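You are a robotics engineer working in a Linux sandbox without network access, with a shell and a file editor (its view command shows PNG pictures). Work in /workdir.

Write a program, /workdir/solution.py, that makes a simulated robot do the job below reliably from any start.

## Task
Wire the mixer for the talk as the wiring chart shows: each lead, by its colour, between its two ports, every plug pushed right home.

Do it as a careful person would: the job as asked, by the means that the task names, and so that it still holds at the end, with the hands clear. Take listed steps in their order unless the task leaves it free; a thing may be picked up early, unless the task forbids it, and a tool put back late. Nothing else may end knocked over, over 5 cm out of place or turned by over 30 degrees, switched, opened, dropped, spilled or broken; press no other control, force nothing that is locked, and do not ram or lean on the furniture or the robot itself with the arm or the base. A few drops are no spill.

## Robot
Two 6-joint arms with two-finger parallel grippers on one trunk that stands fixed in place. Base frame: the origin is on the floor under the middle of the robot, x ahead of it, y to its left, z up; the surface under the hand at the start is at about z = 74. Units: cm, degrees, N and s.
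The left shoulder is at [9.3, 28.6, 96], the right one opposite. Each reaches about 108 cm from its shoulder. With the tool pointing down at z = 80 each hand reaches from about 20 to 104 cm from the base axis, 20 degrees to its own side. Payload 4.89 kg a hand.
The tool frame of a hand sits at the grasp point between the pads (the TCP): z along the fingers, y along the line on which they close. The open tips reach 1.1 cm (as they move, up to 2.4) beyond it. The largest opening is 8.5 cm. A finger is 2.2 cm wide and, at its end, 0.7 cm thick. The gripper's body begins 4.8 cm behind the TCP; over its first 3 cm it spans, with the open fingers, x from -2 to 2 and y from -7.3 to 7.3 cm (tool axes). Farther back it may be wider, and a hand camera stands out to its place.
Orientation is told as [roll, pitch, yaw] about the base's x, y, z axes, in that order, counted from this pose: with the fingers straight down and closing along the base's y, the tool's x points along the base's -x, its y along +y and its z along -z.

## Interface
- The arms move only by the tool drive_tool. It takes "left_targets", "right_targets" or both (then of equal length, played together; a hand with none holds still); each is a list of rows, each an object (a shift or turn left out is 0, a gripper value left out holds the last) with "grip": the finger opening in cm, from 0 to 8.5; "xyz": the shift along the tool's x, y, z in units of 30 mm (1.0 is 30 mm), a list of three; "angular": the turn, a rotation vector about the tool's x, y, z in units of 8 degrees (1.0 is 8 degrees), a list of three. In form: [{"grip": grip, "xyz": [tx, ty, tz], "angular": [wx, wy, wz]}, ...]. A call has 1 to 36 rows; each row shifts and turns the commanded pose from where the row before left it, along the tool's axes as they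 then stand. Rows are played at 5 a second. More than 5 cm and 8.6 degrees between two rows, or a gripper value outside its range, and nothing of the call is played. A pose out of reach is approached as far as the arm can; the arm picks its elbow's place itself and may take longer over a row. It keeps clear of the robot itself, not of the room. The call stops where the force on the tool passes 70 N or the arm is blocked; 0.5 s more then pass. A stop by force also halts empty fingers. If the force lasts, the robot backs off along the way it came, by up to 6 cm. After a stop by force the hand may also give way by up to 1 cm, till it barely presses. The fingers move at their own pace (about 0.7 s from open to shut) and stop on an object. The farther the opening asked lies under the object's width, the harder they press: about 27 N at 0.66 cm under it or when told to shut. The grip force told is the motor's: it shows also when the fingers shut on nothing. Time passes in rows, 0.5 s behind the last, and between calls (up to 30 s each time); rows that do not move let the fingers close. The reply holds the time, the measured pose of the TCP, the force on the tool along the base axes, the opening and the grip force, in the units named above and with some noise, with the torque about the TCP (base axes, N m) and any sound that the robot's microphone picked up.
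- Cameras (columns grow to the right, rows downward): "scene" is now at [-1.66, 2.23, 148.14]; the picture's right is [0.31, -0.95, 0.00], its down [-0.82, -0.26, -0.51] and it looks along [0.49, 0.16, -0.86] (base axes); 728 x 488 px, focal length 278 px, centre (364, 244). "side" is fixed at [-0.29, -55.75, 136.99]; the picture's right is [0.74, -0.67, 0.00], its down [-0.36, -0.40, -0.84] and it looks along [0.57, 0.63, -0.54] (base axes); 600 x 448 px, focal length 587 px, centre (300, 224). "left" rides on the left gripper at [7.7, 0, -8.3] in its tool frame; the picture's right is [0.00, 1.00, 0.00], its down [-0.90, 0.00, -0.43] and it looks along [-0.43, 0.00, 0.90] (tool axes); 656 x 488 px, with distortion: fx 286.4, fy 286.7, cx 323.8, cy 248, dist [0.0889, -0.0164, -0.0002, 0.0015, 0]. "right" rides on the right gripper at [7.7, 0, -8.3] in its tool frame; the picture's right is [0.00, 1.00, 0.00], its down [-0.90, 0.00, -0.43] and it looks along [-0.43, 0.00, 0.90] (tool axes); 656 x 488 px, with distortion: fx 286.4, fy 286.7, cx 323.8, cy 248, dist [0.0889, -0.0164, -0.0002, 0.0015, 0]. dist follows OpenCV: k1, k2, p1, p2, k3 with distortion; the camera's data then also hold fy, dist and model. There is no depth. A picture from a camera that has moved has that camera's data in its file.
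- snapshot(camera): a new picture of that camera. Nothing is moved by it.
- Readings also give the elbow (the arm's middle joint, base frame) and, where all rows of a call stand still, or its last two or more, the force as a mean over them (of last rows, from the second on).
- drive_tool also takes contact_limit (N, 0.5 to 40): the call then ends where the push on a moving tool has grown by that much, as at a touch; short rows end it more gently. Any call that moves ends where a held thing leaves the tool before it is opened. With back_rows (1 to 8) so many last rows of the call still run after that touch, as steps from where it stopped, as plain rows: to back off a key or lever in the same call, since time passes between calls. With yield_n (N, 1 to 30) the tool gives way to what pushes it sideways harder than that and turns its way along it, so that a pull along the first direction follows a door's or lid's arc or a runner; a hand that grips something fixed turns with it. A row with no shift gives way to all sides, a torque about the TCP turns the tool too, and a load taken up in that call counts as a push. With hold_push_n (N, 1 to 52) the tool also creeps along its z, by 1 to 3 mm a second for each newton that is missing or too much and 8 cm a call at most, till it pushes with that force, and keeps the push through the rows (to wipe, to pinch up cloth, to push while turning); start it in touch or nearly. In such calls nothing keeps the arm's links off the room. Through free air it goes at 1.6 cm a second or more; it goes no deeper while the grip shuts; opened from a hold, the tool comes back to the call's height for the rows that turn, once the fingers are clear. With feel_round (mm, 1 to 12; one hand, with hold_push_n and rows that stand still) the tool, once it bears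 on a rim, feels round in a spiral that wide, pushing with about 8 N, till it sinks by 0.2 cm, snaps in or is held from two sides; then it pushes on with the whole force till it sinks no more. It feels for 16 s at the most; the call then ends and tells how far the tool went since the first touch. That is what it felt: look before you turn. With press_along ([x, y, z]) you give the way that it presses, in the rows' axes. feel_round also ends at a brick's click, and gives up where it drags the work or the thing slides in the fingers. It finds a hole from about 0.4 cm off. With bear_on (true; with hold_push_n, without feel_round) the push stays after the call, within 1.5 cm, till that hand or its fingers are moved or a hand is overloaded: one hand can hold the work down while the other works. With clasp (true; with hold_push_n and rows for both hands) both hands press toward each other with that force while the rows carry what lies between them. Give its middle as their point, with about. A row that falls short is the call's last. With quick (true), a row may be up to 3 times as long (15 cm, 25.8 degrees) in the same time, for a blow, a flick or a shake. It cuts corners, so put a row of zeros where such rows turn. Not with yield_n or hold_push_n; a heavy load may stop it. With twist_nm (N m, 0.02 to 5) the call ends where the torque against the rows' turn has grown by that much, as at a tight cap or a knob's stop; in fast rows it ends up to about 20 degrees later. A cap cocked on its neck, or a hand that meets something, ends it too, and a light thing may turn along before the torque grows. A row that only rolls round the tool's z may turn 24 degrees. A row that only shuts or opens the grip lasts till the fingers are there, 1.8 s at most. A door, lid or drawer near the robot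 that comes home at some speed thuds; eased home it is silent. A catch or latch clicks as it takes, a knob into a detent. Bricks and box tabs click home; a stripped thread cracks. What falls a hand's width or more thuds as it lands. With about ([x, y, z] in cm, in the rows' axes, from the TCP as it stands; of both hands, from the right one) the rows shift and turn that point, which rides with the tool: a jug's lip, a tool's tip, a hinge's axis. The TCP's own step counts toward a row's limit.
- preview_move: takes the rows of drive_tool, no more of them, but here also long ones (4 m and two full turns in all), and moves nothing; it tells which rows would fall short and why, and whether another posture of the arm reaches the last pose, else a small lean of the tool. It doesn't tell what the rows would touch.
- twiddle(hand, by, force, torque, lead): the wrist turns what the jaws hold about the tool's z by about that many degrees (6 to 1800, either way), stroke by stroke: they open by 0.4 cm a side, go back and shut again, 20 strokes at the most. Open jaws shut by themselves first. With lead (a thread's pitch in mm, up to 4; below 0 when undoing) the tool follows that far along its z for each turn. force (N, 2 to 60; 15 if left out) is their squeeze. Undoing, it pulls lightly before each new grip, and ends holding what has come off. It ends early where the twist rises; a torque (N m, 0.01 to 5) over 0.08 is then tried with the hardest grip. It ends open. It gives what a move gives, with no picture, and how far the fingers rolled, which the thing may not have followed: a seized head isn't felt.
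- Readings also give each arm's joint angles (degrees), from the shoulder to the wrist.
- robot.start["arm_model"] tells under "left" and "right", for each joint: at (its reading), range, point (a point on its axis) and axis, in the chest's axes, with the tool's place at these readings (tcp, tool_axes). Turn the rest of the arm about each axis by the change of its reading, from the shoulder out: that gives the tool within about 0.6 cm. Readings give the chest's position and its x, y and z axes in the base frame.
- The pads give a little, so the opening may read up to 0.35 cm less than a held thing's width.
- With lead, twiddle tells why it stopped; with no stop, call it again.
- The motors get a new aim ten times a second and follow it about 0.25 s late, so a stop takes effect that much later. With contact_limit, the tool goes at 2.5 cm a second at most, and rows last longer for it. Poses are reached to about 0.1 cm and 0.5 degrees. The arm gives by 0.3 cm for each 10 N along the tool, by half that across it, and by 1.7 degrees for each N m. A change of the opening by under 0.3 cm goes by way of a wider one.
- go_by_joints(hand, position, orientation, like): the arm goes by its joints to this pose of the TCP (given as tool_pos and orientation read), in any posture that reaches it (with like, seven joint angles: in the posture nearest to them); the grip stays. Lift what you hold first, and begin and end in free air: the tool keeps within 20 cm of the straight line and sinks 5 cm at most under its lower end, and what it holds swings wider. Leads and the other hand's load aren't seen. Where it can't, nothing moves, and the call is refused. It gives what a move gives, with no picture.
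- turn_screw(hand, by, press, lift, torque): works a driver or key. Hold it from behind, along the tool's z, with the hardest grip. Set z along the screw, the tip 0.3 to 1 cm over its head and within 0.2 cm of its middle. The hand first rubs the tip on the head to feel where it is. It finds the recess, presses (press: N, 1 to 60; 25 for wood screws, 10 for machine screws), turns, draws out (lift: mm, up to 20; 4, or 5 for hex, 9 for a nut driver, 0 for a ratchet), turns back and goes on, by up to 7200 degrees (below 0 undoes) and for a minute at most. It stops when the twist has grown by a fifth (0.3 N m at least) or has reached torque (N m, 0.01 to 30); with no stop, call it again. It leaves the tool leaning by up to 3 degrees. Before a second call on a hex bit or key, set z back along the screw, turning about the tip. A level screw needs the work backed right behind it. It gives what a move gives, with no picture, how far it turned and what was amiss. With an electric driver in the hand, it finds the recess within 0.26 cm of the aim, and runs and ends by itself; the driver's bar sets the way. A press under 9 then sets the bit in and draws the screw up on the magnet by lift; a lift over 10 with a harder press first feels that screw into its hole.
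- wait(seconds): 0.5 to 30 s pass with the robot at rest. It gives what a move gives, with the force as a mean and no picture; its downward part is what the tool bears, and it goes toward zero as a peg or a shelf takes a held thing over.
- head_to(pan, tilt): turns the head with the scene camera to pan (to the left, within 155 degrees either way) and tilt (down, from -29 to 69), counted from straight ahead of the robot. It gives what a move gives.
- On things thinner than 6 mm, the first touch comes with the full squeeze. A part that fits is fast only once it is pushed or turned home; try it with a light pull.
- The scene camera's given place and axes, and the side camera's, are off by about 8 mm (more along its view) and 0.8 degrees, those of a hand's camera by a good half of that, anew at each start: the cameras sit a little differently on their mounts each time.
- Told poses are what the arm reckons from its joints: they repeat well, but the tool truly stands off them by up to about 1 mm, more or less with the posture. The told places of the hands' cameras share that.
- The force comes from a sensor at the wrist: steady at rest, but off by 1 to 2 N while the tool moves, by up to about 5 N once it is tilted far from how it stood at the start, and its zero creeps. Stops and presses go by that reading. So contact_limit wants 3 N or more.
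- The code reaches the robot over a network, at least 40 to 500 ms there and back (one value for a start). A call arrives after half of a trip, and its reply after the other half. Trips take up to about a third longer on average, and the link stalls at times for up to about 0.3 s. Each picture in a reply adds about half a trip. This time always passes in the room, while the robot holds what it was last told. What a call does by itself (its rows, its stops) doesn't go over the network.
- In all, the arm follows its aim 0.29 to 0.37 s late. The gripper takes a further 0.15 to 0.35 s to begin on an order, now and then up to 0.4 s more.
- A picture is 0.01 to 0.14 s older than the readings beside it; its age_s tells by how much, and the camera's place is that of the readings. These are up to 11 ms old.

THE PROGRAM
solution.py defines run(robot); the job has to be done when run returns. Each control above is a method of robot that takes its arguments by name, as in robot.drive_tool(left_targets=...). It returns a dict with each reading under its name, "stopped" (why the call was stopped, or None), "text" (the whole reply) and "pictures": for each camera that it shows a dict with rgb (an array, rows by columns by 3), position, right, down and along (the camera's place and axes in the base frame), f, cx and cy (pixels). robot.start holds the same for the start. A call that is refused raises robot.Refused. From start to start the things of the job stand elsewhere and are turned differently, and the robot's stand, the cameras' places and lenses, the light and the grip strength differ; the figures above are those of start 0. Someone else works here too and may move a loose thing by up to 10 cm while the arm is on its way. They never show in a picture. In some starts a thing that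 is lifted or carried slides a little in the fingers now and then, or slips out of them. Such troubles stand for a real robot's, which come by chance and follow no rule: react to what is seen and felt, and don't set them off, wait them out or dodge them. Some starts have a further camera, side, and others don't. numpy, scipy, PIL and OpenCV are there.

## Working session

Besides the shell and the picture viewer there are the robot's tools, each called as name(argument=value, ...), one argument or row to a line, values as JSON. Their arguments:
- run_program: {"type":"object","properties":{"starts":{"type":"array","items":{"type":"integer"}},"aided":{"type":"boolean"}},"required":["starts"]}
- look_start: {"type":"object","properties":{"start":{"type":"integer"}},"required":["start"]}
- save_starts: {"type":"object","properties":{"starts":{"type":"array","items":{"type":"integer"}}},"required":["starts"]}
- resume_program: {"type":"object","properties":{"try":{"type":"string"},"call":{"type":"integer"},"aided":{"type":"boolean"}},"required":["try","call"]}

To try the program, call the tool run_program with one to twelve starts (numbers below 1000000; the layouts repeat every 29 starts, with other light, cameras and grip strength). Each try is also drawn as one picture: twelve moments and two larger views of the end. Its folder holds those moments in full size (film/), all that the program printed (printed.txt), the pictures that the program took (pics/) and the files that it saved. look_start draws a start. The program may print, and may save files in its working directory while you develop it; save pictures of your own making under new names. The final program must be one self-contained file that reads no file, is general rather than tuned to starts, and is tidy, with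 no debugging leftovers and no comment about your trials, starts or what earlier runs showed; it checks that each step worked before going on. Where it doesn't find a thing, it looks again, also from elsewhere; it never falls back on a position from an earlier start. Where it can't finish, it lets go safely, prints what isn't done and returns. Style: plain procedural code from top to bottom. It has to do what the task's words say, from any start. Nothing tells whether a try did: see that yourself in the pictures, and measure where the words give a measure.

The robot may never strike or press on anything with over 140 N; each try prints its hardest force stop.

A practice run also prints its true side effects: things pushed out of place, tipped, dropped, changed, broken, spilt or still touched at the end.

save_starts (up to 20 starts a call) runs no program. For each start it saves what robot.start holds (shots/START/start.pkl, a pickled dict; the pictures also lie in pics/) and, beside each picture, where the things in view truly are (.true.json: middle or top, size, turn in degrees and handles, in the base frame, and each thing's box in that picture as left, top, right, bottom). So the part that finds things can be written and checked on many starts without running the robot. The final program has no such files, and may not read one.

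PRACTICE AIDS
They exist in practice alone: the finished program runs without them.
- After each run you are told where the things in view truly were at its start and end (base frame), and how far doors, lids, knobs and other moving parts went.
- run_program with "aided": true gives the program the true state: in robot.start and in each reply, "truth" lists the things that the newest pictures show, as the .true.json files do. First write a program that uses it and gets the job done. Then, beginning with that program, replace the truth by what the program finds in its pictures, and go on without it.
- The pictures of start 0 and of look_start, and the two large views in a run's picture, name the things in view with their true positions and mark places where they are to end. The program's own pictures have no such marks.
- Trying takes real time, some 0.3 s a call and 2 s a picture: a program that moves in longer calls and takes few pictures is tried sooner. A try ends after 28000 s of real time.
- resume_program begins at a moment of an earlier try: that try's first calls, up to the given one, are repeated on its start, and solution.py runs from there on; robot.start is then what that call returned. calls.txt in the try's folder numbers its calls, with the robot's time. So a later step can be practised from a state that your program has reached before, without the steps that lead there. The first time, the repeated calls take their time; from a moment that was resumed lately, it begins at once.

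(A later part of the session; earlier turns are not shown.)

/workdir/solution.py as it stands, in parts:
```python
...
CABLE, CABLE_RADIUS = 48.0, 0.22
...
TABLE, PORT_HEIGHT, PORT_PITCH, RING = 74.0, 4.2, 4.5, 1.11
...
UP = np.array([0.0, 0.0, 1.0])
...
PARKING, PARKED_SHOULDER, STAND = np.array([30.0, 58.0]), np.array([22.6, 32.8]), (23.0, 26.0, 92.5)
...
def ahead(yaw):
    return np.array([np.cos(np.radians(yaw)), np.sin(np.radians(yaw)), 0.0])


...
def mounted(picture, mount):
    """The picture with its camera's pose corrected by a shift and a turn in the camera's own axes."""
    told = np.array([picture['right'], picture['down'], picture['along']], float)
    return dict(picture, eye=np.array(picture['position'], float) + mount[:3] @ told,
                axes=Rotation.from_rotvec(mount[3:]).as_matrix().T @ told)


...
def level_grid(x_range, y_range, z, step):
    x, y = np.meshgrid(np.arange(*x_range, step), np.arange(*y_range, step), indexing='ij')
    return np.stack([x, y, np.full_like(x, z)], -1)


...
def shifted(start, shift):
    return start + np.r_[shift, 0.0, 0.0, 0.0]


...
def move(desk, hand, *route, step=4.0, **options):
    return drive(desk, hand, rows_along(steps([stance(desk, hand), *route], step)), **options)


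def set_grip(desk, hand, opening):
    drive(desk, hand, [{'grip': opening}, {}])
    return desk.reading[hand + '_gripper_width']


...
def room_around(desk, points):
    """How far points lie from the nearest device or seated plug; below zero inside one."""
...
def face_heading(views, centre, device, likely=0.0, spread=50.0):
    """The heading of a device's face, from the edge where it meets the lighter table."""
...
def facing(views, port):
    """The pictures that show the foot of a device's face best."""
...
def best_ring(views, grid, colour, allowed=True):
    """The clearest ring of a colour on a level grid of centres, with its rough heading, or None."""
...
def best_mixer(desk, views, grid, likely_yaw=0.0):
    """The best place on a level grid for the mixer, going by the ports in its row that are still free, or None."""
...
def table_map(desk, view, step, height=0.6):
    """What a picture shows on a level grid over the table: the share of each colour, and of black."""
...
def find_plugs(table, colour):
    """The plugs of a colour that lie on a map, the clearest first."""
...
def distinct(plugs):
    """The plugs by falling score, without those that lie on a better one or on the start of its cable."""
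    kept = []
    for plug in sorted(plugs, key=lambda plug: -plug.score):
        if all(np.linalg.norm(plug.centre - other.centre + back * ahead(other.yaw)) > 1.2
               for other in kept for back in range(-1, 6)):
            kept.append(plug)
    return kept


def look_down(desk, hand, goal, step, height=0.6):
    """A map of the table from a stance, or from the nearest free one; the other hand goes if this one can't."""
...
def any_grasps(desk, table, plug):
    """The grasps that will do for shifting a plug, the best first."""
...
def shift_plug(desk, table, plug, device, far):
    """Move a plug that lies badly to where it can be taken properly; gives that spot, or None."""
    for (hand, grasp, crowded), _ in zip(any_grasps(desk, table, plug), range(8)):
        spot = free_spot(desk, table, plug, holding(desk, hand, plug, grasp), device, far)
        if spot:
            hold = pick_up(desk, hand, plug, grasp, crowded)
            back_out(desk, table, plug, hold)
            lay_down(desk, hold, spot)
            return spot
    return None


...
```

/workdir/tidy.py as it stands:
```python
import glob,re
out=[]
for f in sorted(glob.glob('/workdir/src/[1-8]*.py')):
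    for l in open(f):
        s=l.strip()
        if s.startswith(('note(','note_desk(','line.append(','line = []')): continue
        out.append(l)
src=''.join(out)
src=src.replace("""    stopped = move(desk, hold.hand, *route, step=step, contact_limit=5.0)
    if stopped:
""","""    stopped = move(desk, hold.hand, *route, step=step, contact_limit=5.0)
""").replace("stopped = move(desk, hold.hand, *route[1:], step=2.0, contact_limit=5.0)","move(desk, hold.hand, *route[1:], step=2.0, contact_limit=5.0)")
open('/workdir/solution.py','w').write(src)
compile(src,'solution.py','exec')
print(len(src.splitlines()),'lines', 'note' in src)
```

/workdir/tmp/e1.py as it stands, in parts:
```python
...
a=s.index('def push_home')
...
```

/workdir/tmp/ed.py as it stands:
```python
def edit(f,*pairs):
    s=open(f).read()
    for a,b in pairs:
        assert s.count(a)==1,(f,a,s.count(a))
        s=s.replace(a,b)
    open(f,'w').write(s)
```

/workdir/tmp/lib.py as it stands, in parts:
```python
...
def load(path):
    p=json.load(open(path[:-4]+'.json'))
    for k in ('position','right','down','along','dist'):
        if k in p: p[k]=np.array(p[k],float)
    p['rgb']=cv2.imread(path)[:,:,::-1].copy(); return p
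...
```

View /workdir/tmp/a.png

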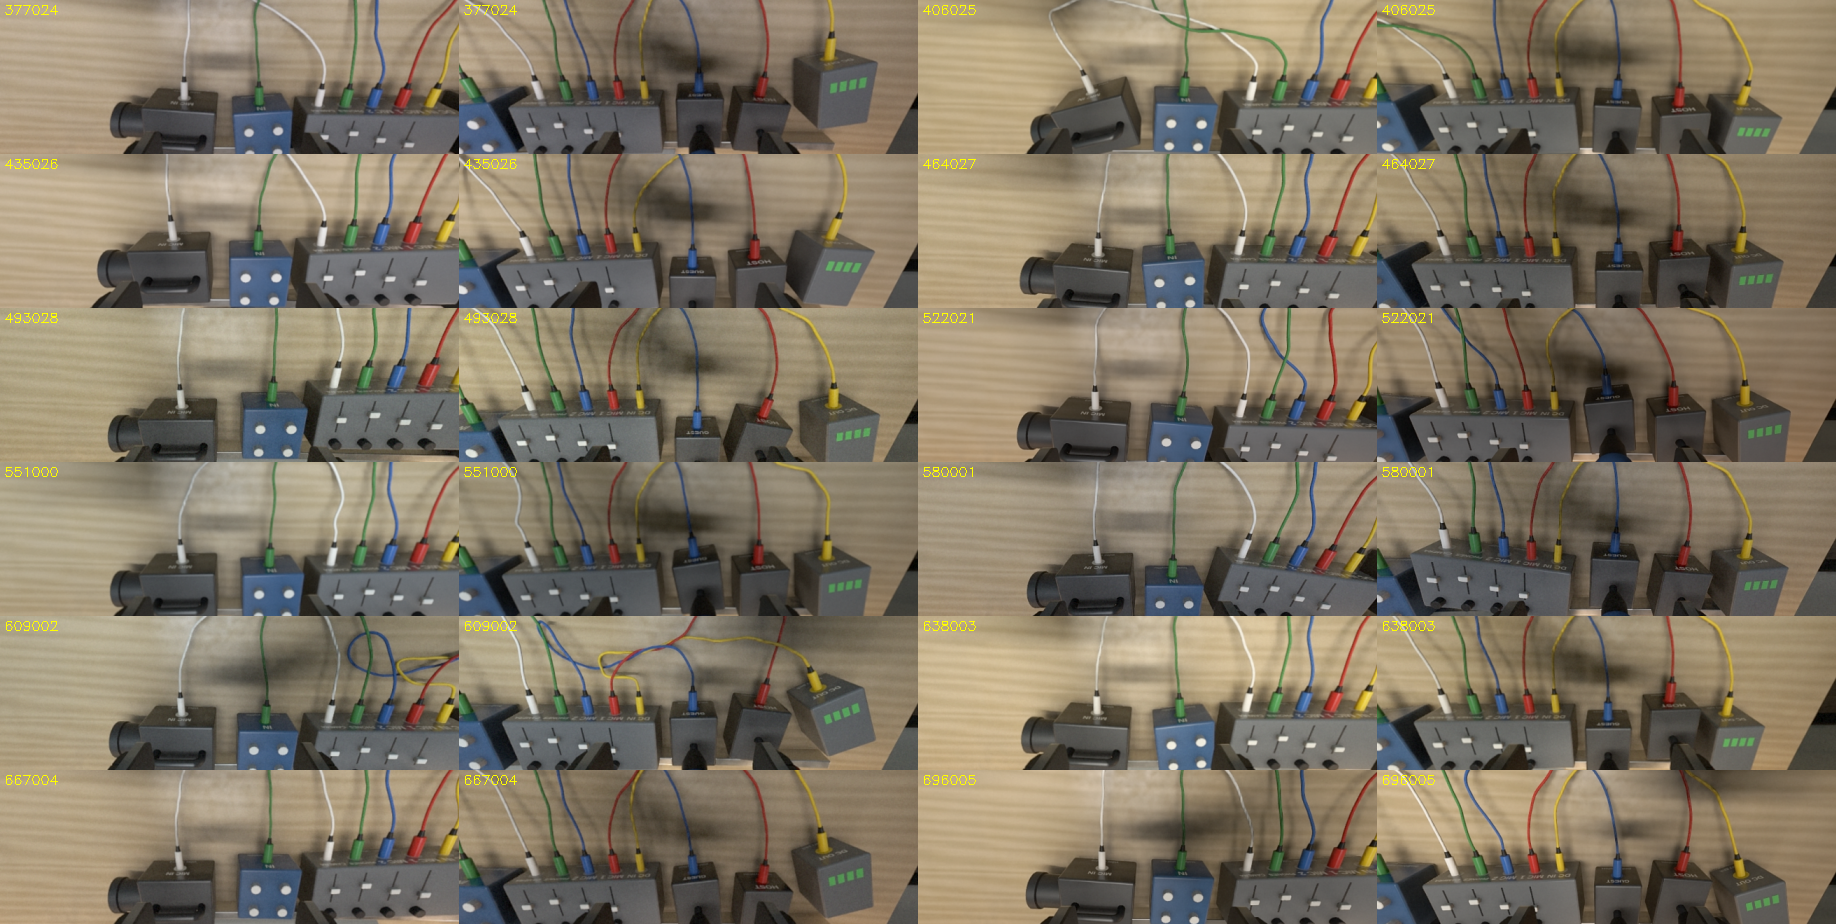

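View /workdir/tmp/b.png

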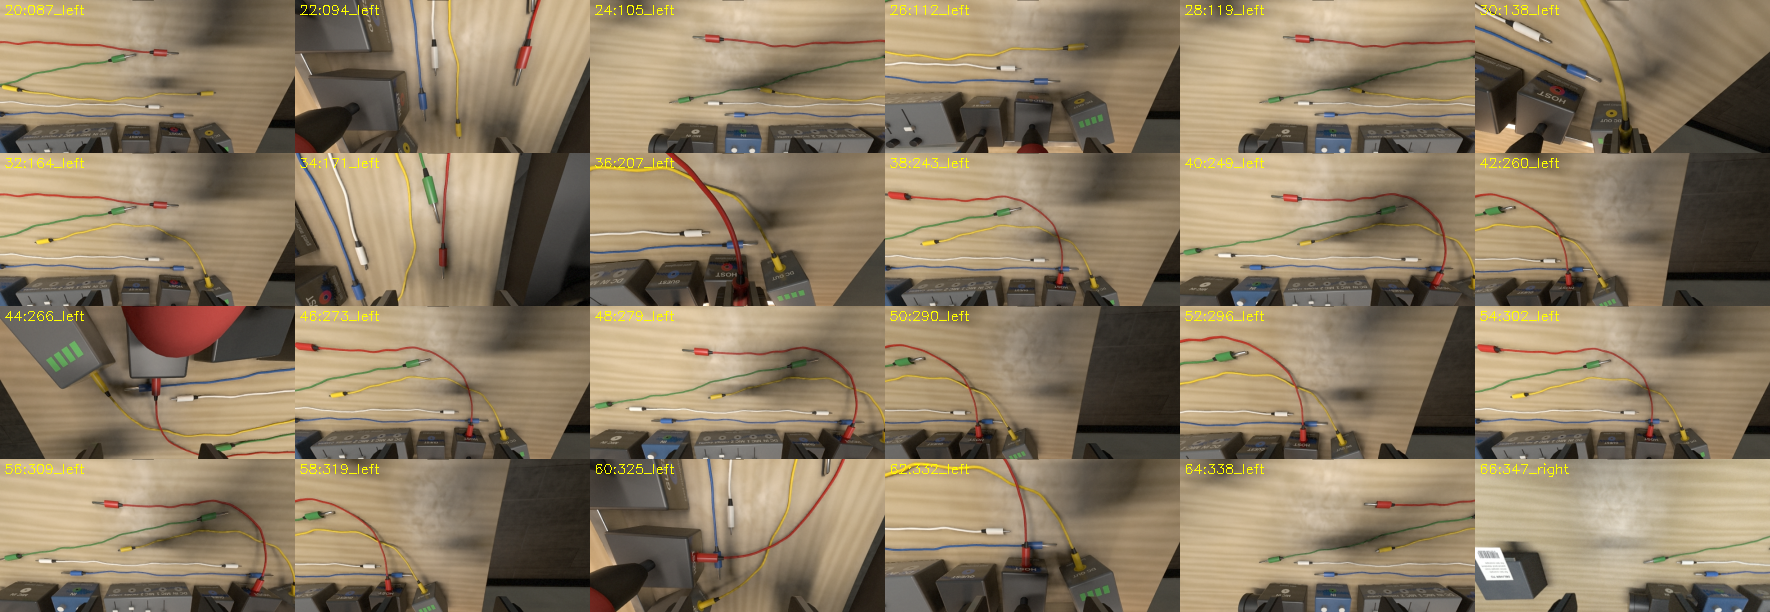

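```bash
cd /workdir && python3 - <<'E'
import json
for s in (2,25,13):
    T=json.load(open(f'shots/{s}/pics/000_scene.true.json'))['things']
    print(s,[(t['name'],t['centre'],t.get('yaw')) for t in T if 'lead' not in t['name'] and 'plug' not in t['name']][:8])
E
cat > tmp/moved.py <<'E'
import sys,glob,json,cv2,numpy as np
sys.path.insert(0,'/workdir')
import importlib.util
spec=importlib.util.spec_from_file_location('S','/workdir/solution.py'); S=importlib.util.module_from_spec(spec); spec.loader.exec_module(S)
from types import SimpleNamespace as NS
def view(f):
    j=json.load(open(f[:-4]+'.json')); rgb=cv2.imread(f)[...,::-1]
    j['image']=cv2.GaussianBlur(rgb.astype(np.float32),(0,0),0.7)
    return j
f=sorted(glob.glob('runs/036_start609002/pics/*.png'),key=lambda f:int(f.split('/')[-1].split('_')[0]))[-1]
print({k:v for k,v in view(f).items() if k!='image'})
E
python3 tmp/moved.py
```

```text
2 [('host microphone', [63.7, 32.2, 84.6], -97.0)]
25 [('headphone amplifier', [53.3, -16.6, 78.5], -92.0)]
13 [('guest microphone', [63.2, 17.2, 84.7], -88.0)]
{'position': [45.22, 20.12, 110.06], 'right': [-0.0072, 1.0, -0.0031], 'down': [0.9028, 0.0079, 0.43], 'along': [0.4301, 0.0003, -0.9028], 'f': 286.4, 'cx': 323.8, 'cy': 248.0, 'fy': 286.7, 'dist': [0.0889, -0.0164, -0.0002, 0.0015, 0], 'model': 'radial', 'age_s': 0.082}
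```

```bash
cd /workdir && cat > tmp/moved.py <<'E'
import sys,glob,json,cv2,numpy as np
import importlib.util
from multiprocessing import Pool
spec=importlib.util.spec_from_file_location('S','/workdir/solution.py'); S=importlib.util.module_from_spec(spec); spec.loader.exec_module(S)
from types import SimpleNamespace as NS
cv2.setNumThreads(1)
def view(f):
    j=json.load(open(f[:-4]+'.json')); rgb=cv2.imread(f)[...,::-1]
    j['image']=cv2.GaussianBlur(rgb.astype(np.float32),(0,0),0.7)
    return S.mounted(j,np.zeros(6))
def one(d):
    F=sorted([f for f in glob.glob(d+'/pics/*.png') if '/000_' not in f],key=lambda f:int(f.split('/')[-1].split('_')[0]))
    V=[view(f) for f in F[:20]]
    desk=NS(table=74.0,ports={},seated=set())
    grid=S.level_grid((30,78),(-70,70),78.2,0.2)
    desk.ports={'mixer':S.best_mixer(desk,V[:4],grid)}
    allowed=S.room_around(desk,grid)>1.5
    for c in S.COLOURS: desk.ports[c]=S.best_ring(V[:4],grid,c,allowed)
    out=[]
    T=[S.table_map(desk,view(f),0.1,4.2) for f in F[-2:]]
    for c in S.COLOURS:
        p=desk.ports[c]
        if not p: out.append(c[0]+': ?'); continue
        p.yaw=S.face_heading(S.facing(V,p),p.centre,c)
        P=[q for t in T for q in S.find_plugs(t,c) if np.linalg.norm(q.centre-p.centre)<8.5 and abs(q.centre[1]-p.centre[1])<7]
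        if not P: out.append(c[0]+': ?'); continue
        q=max(P,key=lambda q:q.score); yaw=(q.yaw+90)%180-90
        mid=q.centre+(1.65+5)*S.ahead(yaw); m0=p.centre+5*S.ahead(p.yaw)
        out.append('%s: %.1fcm %+3.0f(from %+3.0f)'%(c[0],np.linalg.norm((mid-m0)[:2]),yaw-p.yaw,p.yaw))
    return d.split('start')[-1].rjust(6)+'  '+' | '.join(out)
with Pool(4) as p:
    for l in p.imap(one,sys.argv[1:]): print(l)
E
time python3 tmp/moved.py runs/035_* runs/036_* 2>&1 | tail -30
```

```text
116014  y: 0.4cm  +2(from -14) | r: 1.4cm  -4(from  +0) | b: 0.7cm  +0(from  +2) | g: 0.3cm  +0(from  -2) | w: 0.7cm  +0(from  -6)
145015  y: 1.0cm  -2(from +11) | r: 1.1cm  -5(from  +2) | b: 0.9cm  +2(from  -3) | g: 0.3cm  -4(from  -2) | w: 0.5cm  +0(from  +2)
174016  y: 0.8cm  -5(from  +0) | r: 0.7cm  -7(from  -2) | b: 0.5cm  -2(from  +0) | g: 0.8cm  -5(from  +0) | w: 0.4cm  -2(from  +2)
203017  y: 1.2cm  -2(from  -6) | r: 1.1cm  -5(from  -1) | b: 1.2cm  -2(from  -0) | g: 1.0cm  -3(from  +0) | w: 0.6cm  +0(from  -2)
232018  y: 0.4cm  -4(from  -1) | r: 1.2cm  -5(from  +4) | b: 0.8cm  -4(from  +8) | g: 0.0cm  +1(from  +0) | w: 0.3cm  -0(from  +0)
261019  y: 0.7cm  -7(from  +2) | r: 0.5cm  -4(from  -4) | b: 0.8cm  -0(from  -7) | g: 1.3cm  -5(from  +0) | w: 0.1cm  +1(from  -1)
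290020  y: 1.0cm  -6(from  +8) | r: 0.9cm  -4(from  +0) | b: 0.6cm  -3(from +14) | g: 0.6cm  +3(from  +6) | w: 0.0cm  +0(from  +2)
 29011  y: 0.9cm  -2(from  -1) | r: 1.9cm  -4(from  +8) | b: 0.8cm  -2(from  -3) | g: 1.2cm  +2(from  -1) | w: 0.5cm  -0(from  -6)
319022  y: 1.0cm  -4(from +16) | r: 1.2cm  -4(from  +6) | b: 1.3cm  -2(from  -1) | g: 2.7cm  +2(from  +5) | w: 0.4cm  +1(from -12)
348023  y: 1.2cm  -2(from  +5) | r: 1.7cm  -4(from  +0) | b: 1.5cm  +4(from  -8) | g: 2.1cm  +6(from  +4) | w: 0.3cm  +0(from  -0)
 58012  y: 0.8cm  -2(from  +8) | r: 0.4cm  -4(from  -2) | b: 0.4cm  +1(from  +2) | g: 0.3cm  +2(from  -3) | w: 0.3cm  -1(from  -5)
 87013  y: 0.4cm  -4(from +12) | r: 0.7cm  -4(from  +0) | b: 0.9cm  -2(from  +2) | g: 0.1cm  -4(from  -0) | w: 0.4cm  -3(from  +3)
377024  y: 0.6cm  -4(from +12) | r: 0.9cm  -4(from  -4) | b: 0.2cm  -0(from  +0) | g: 0.5cm  +4(from  +5) | w: 0.0cm  +0(from  -4)
406025  y: 0.8cm  -5(from  -1) | r: 1.0cm  -6(from  +6) | b: 1.0cm  -4(from  -3) | g: 1.3cm  +4(from  -2) | w: 1.1cm  +9(from  +6)
435026  y: 0.4cm  -4(from  -3) | r: 0.7cm  -4(from  +7) | b: 0.2cm  -3(from  +0) | g: 0.2cm  +2(from  +1) | w: 2.6cm  +6(from  -6)
464027  y: 0.9cm  -4(from  +8) | r: 1.4cm  -6(from  +6) | b: 1.4cm  -3(from  +0) | g: 1.2cm  +4(from  +6) | w: 0.8cm  -1(from  -6)
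493028  y: 0.8cm  -2(from +13) | r: 0.8cm  -4(from -11) | b: 0.2cm  -1(from  -0) | g: 0.5cm  +3(from  +0) | w: 0.1cm  +0(from  -0)
522021  y: 0.9cm  -4(from +14) | r: 1.1cm  -4(from  +7) | b: 0.5cm  +0(from  +6) | g: 0.5cm  -2(from  -6) | w: 0.3cm  -1(from  -5)
551000  y: 1.9cm  -6(from +13) | r: 1.6cm  -6(from  +6) | b: 0.4cm  -2(from +10) | g: 0.7cm  -6(from  +4) | w: 1.1cm  -1(from  +1)
580001  y: 1.5cm  -2(from  +6) | r: 1.7cm  -4(from  -4) | b: 0.1cm  +0(from  -4) | g: 0.4cm  -3(from  +0) | w: 0.2cm  -1(from  +1)
609002  y: 0.6cm  +0(from +30) | r: 0.6cm  +4(from  -6) | b: 0.3cm  -2(from  +2) | g: 0.7cm  -3(from  +0) | w: 0.9cm  +0(from  -2)
638003  y: 0.9cm  -4(from  +4) | r: 1.5cm  -6(from  +2) | b: 0.8cm  -2(from  +0) | g: 0.2cm  +4(from  +8) | w: 0.9cm  +0(from  -4)
667004  y: 1.4cm  -4(from +22) | r: 1.9cm  -6(from  -0) | b: 0.2cm  +0(from  +7) | g: 0.1cm  -0(from  -1) | w: 0.6cm  -0(from  +0)
696005  y: 1.0cm  -6(from +24) | r: 0.9cm  -6(from  -4) | b: 0.2cm  +0(from  +0) | g: 0.4cm  -3(from  -2) | w: 0.3cm  +2(from  -4)
real	5m34.935s
user	10m45.659s
sys	0m15.116s
```

```bash
cd /workdir && python3 - <<'E'
import ast,collections
src=open('solution.py').read(); t=ast.parse(src)
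loads=collections.Counter(n.id for n in ast.walk(t) if isinstance(n,ast.Name) and isinstance(n.ctx,ast.Load))
top=set()
for n in t.body:
    if isinstance(n,(ast.FunctionDef,ast.ClassDef)): top.add(n.name)
    elif isinstance(n,ast.Assign): top|={x.id for x in ast.walk(n) if isinstance(x,ast.Name) and isinstance(x.ctx,ast.Store)}
    elif isinstance(n,(ast.Import,ast.ImportFrom)): top|={a.asname or a.name for a in n.names}
print('unused top',[x for x in top if not loads[x]])
for f in t.body:
    if isinstance(f,ast.FunctionDef):
        st={x.id for x in ast.walk(f) if isinstance(x,ast.Name) and isinstance(x.ctx,ast.Store)}|{a.arg for a in f.args.args}
        ld={x.id for x in ast.walk(f) if isinstance(x,ast.Name) and isinstance(x.ctx,ast.Load)}
        if st-ld-{'_'}: print(f.name,'unused',st-ld-{'_'})
        if st&top: print(f.name,'shadows',st&top)
print(max(map(len,src.splitlines())), sum(len(l)>130 for l in src.splitlines()))
E
grep -n "open(\|truth\|print(" solution.py; cat tmp/ed.py
```

```text
unused top ['run']
distinct shadows {'other'}
pick_up unused {'width'}
136 6
1320:                print(f'{colour} lead: {trouble}')
1381:            print(f'{colour} lead: {trouble}')
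1442:            print(f'{colour} lead: {trouble}')
1459:            print(trouble)
1463:        print(f'Not done: the {colour} lead is not in ' + (f'{label} of the mixer.' if device == 'mixer' else f'the {name}.'))
1465:        print('All five leads are wired as the chart shows.')
def edit(f,*pairs):
    s=open(f).read()
    for a,b in pairs:
        assert s.count(a)==1,(f,a,s.count(a))
        s=s.replace(a,b)
    open(f,'w').write(s)
```

```bash
cd /workdir && awk 'length>130{print FILENAME":"FNR": "$0}' solution.py; grep -n "width = set_grip" -A4 src/40_grasp.py | head -12
```

```text
solution.py:258:                    np.linalg.norm(parts - PARKED_SHOULDER, axis=1).min() - 12.5, np.linalg.norm(parts - PARKING, axis=1).min() - 16.5)
solution.py:323:         stopped = move(desk, hand, low, shifted(low, 3 * UP), shifted(low, 6 * UP) if top is None else top, step=2.0, contact_limit=4.0)
solution.py:684:         front, back = (crop.own[(way * along > 2.4) & (abs(across) < 0.3 * abs(along))].sum() * table.step ** 2 for way in (1, -1))
solution.py:768:     """Pieces of a plug's cable where two maps agree that it lies on the table, those near the plug and clear of other leads first."""
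solution.py:977:     second, table = (look_down(desk, desk.hand, np.r_[plug.centre + [outward + forward, aside, 23.0], 0.0, 0.0, 0.0], 0.1, CABLE_RADIUS)
solution.py:1452:     desk = SimpleNamespace(robot=robot, reading=robot.start, hand=None, busy=None, hold=None, table=TABLE, ports={}, port_levels={},
113:        width = set_grip(desk, hand, opening)
114-    desk.hold = hold = holding(desk, hand, plug, stance(desk, hand))
115-    note('pick', plug.colour, hand, grasp, 'above', above, 'gap', gap, 'width', width, 'F', force(desk, hand), desk.reading[hand + '_grasp_force'], 'hold', hold.centre)
116-    if held(desk, hold):
117-        move(desk, hand, shifted(stance(desk, hand), 0.45 * UP), step=0.25, contact_limit=5.0)
```

```bash
cd /workdir && python3 - <<'E'
import glob,sys
sys.path.insert(0,'tmp')
from ed import edit
def anywhere(a,b):
    fs=[f for f in glob.glob('src/[1-8]*.py') if a in open(f).read()]
    assert len(fs)==1,(a,fs)
    edit(fs[0],(a,b))
anywhere("        width = set_grip(desk, hand, opening)\n","        set_grip(desk, hand, opening)\n")
anywhere("'width', width, ","")
anywhere("""plug.centre - other.centre + back * ahead(other.yaw)) > 1.2
               for other in kept""","""plug.centre - better.centre + back * ahead(better.yaw)) > 1.2
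               for better in kept""")
anywhere("for (hand, grasp, crowded), _ in zip(any_grasps(desk, table, plug), range(8)):","for hand, grasp, crowded in islice(any_grasps(desk, table, plug), 8):")
anywhere("axis=1).min() - 12.5, np.linalg.norm(parts - PARKING","axis=1).min() - 12.5,\n                   np.linalg.norm(parts - PARKING")
anywhere("""        stopped = move(desk, hand, low, shifted(low, 3 * UP), shifted(low, 6 * UP) if top is None else top, step=2.0, contact_limit=4.0)
""","""        top = shifted(low, 6 * UP) if top is None else top
        stopped = move(desk, hand, low, shifted(low, 3 * UP), top, step=2.0, contact_limit=4.0)
""")
anywhere(".sum() * table.step ** 2 for way in (1, -1))",".sum() * table.step ** 2\n                       for way in (1, -1))")
anywhere("Pieces of a plug's cable where two maps agree that it lies on the table, those near the plug and clear of other leads first.","Pieces of a plug's cable that two maps show lying on the table, those near the plug and clear of other leads first.")
anywhere("""    second, table = (look_down(desk, desk.hand, np.r_[plug.centre + [outward + forward, aside, 23.0], 0.0, 0.0, 0.0], 0.1, CABLE_RADIUS)
                     for forward, aside in ((-9.0, 5.0), (1.0, -2.0)))
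""","""    places = plug.centre + [[outward - 9.0, 5.0, 23.0], [outward + 1.0, -2.0, 23.0]]
    second, table = (look_down(desk, desk.hand, np.r_[place, 0.0, 0.0, 0.0], 0.1, CABLE_RADIUS) for place in places)
""")
anywhere("""table=TABLE, ports={}, port_levels={},
                           seated=set()""","""table=TABLE,
                           ports={}, port_levels={}, seated=set()""")
E
python3 tidy.py && diff tmp/solution_v035.py solution.py
```

```text
1468 lines False
258c258,259
<                    np.linalg.norm(parts - PARKED_SHOULDER, axis=1).min() - 12.5, np.linalg.norm(parts - PARKING, axis=1).min() - 16.5)
---
>                    np.linalg.norm(parts - PARKED_SHOULDER, axis=1).min() - 12.5,
>                    np.linalg.norm(parts - PARKING, axis=1).min() - 16.5)
323c324,325
<         stopped = move(desk, hand, low, shifted(low, 3 * UP), shifted(low, 6 * UP) if top is None else top, step=2.0, contact_limit=4.0)
---
>         top = shifted(low, 6 * UP) if top is None else top
>         stopped = move(desk, hand, low, shifted(low, 3 * UP), top, step=2.0, contact_limit=4.0)
684c686,687
<         front, back = (crop.own[(way * along > 2.4) & (abs(across) < 0.3 * abs(along))].sum() * table.step ** 2 for way in (1, -1))
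---
>         front, back = (crop.own[(way * along > 2.4) & (abs(across) < 0.3 * abs(along))].sum() * table.step ** 2
>                        for way in (1, -1))
696,697c699,700
<         if all(np.linalg.norm(plug.centre - other.centre + back * ahead(other.yaw)) > 1.2
<                for other in kept for back in range(-1, 6)):
---
>         if all(np.linalg.norm(plug.centre - better.centre + back * ahead(better.yaw)) > 1.2
>                for better in kept for back in range(-1, 6)):
768c771
<     """Pieces of a plug's cable where two maps agree that it lies on the table, those near the plug and clear of other leads first."""
---
>     """Pieces of a plug's cable that two maps show lying on the table, those near the plug and clear of other leads first."""
896c899
<         width = set_grip(desk, hand, opening)
---
>         set_grip(desk, hand, opening)
964c967
<     for (hand, grasp, crowded), _ in zip(any_grasps(desk, table, plug), range(8)):
---
>     for hand, grasp, crowded in islice(any_grasps(desk, table, plug), 8):
977,978c980,981
<     second, table = (look_down(desk, desk.hand, np.r_[plug.centre + [outward + forward, aside, 23.0], 0.0, 0.0, 0.0], 0.1, CABLE_RADIUS)
<                      for forward, aside in ((-9.0, 5.0), (1.0, -2.0)))
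---
>     places = plug.centre + [[outward - 9.0, 5.0, 23.0], [outward + 1.0, -2.0, 23.0]]
>     second, table = (look_down(desk, desk.hand, np.r_[place, 0.0, 0.0, 0.0], 0.1, CABLE_RADIUS) for place in places)
1452,1453c1455,1456
<     desk = SimpleNamespace(robot=robot, reading=robot.start, hand=None, busy=None, hold=None, table=TABLE, ports={}, port_levels={},
<                            seated=set(), drawn=set(), maps={}, mishaps=[],
---
>     desk = SimpleNamespace(robot=robot, reading=robot.start, hand=None, busy=None, hold=None, table=TABLE,
>                            ports={}, port_levels={}, seated=set(), drawn=set(), maps={}, mishaps=[],
```

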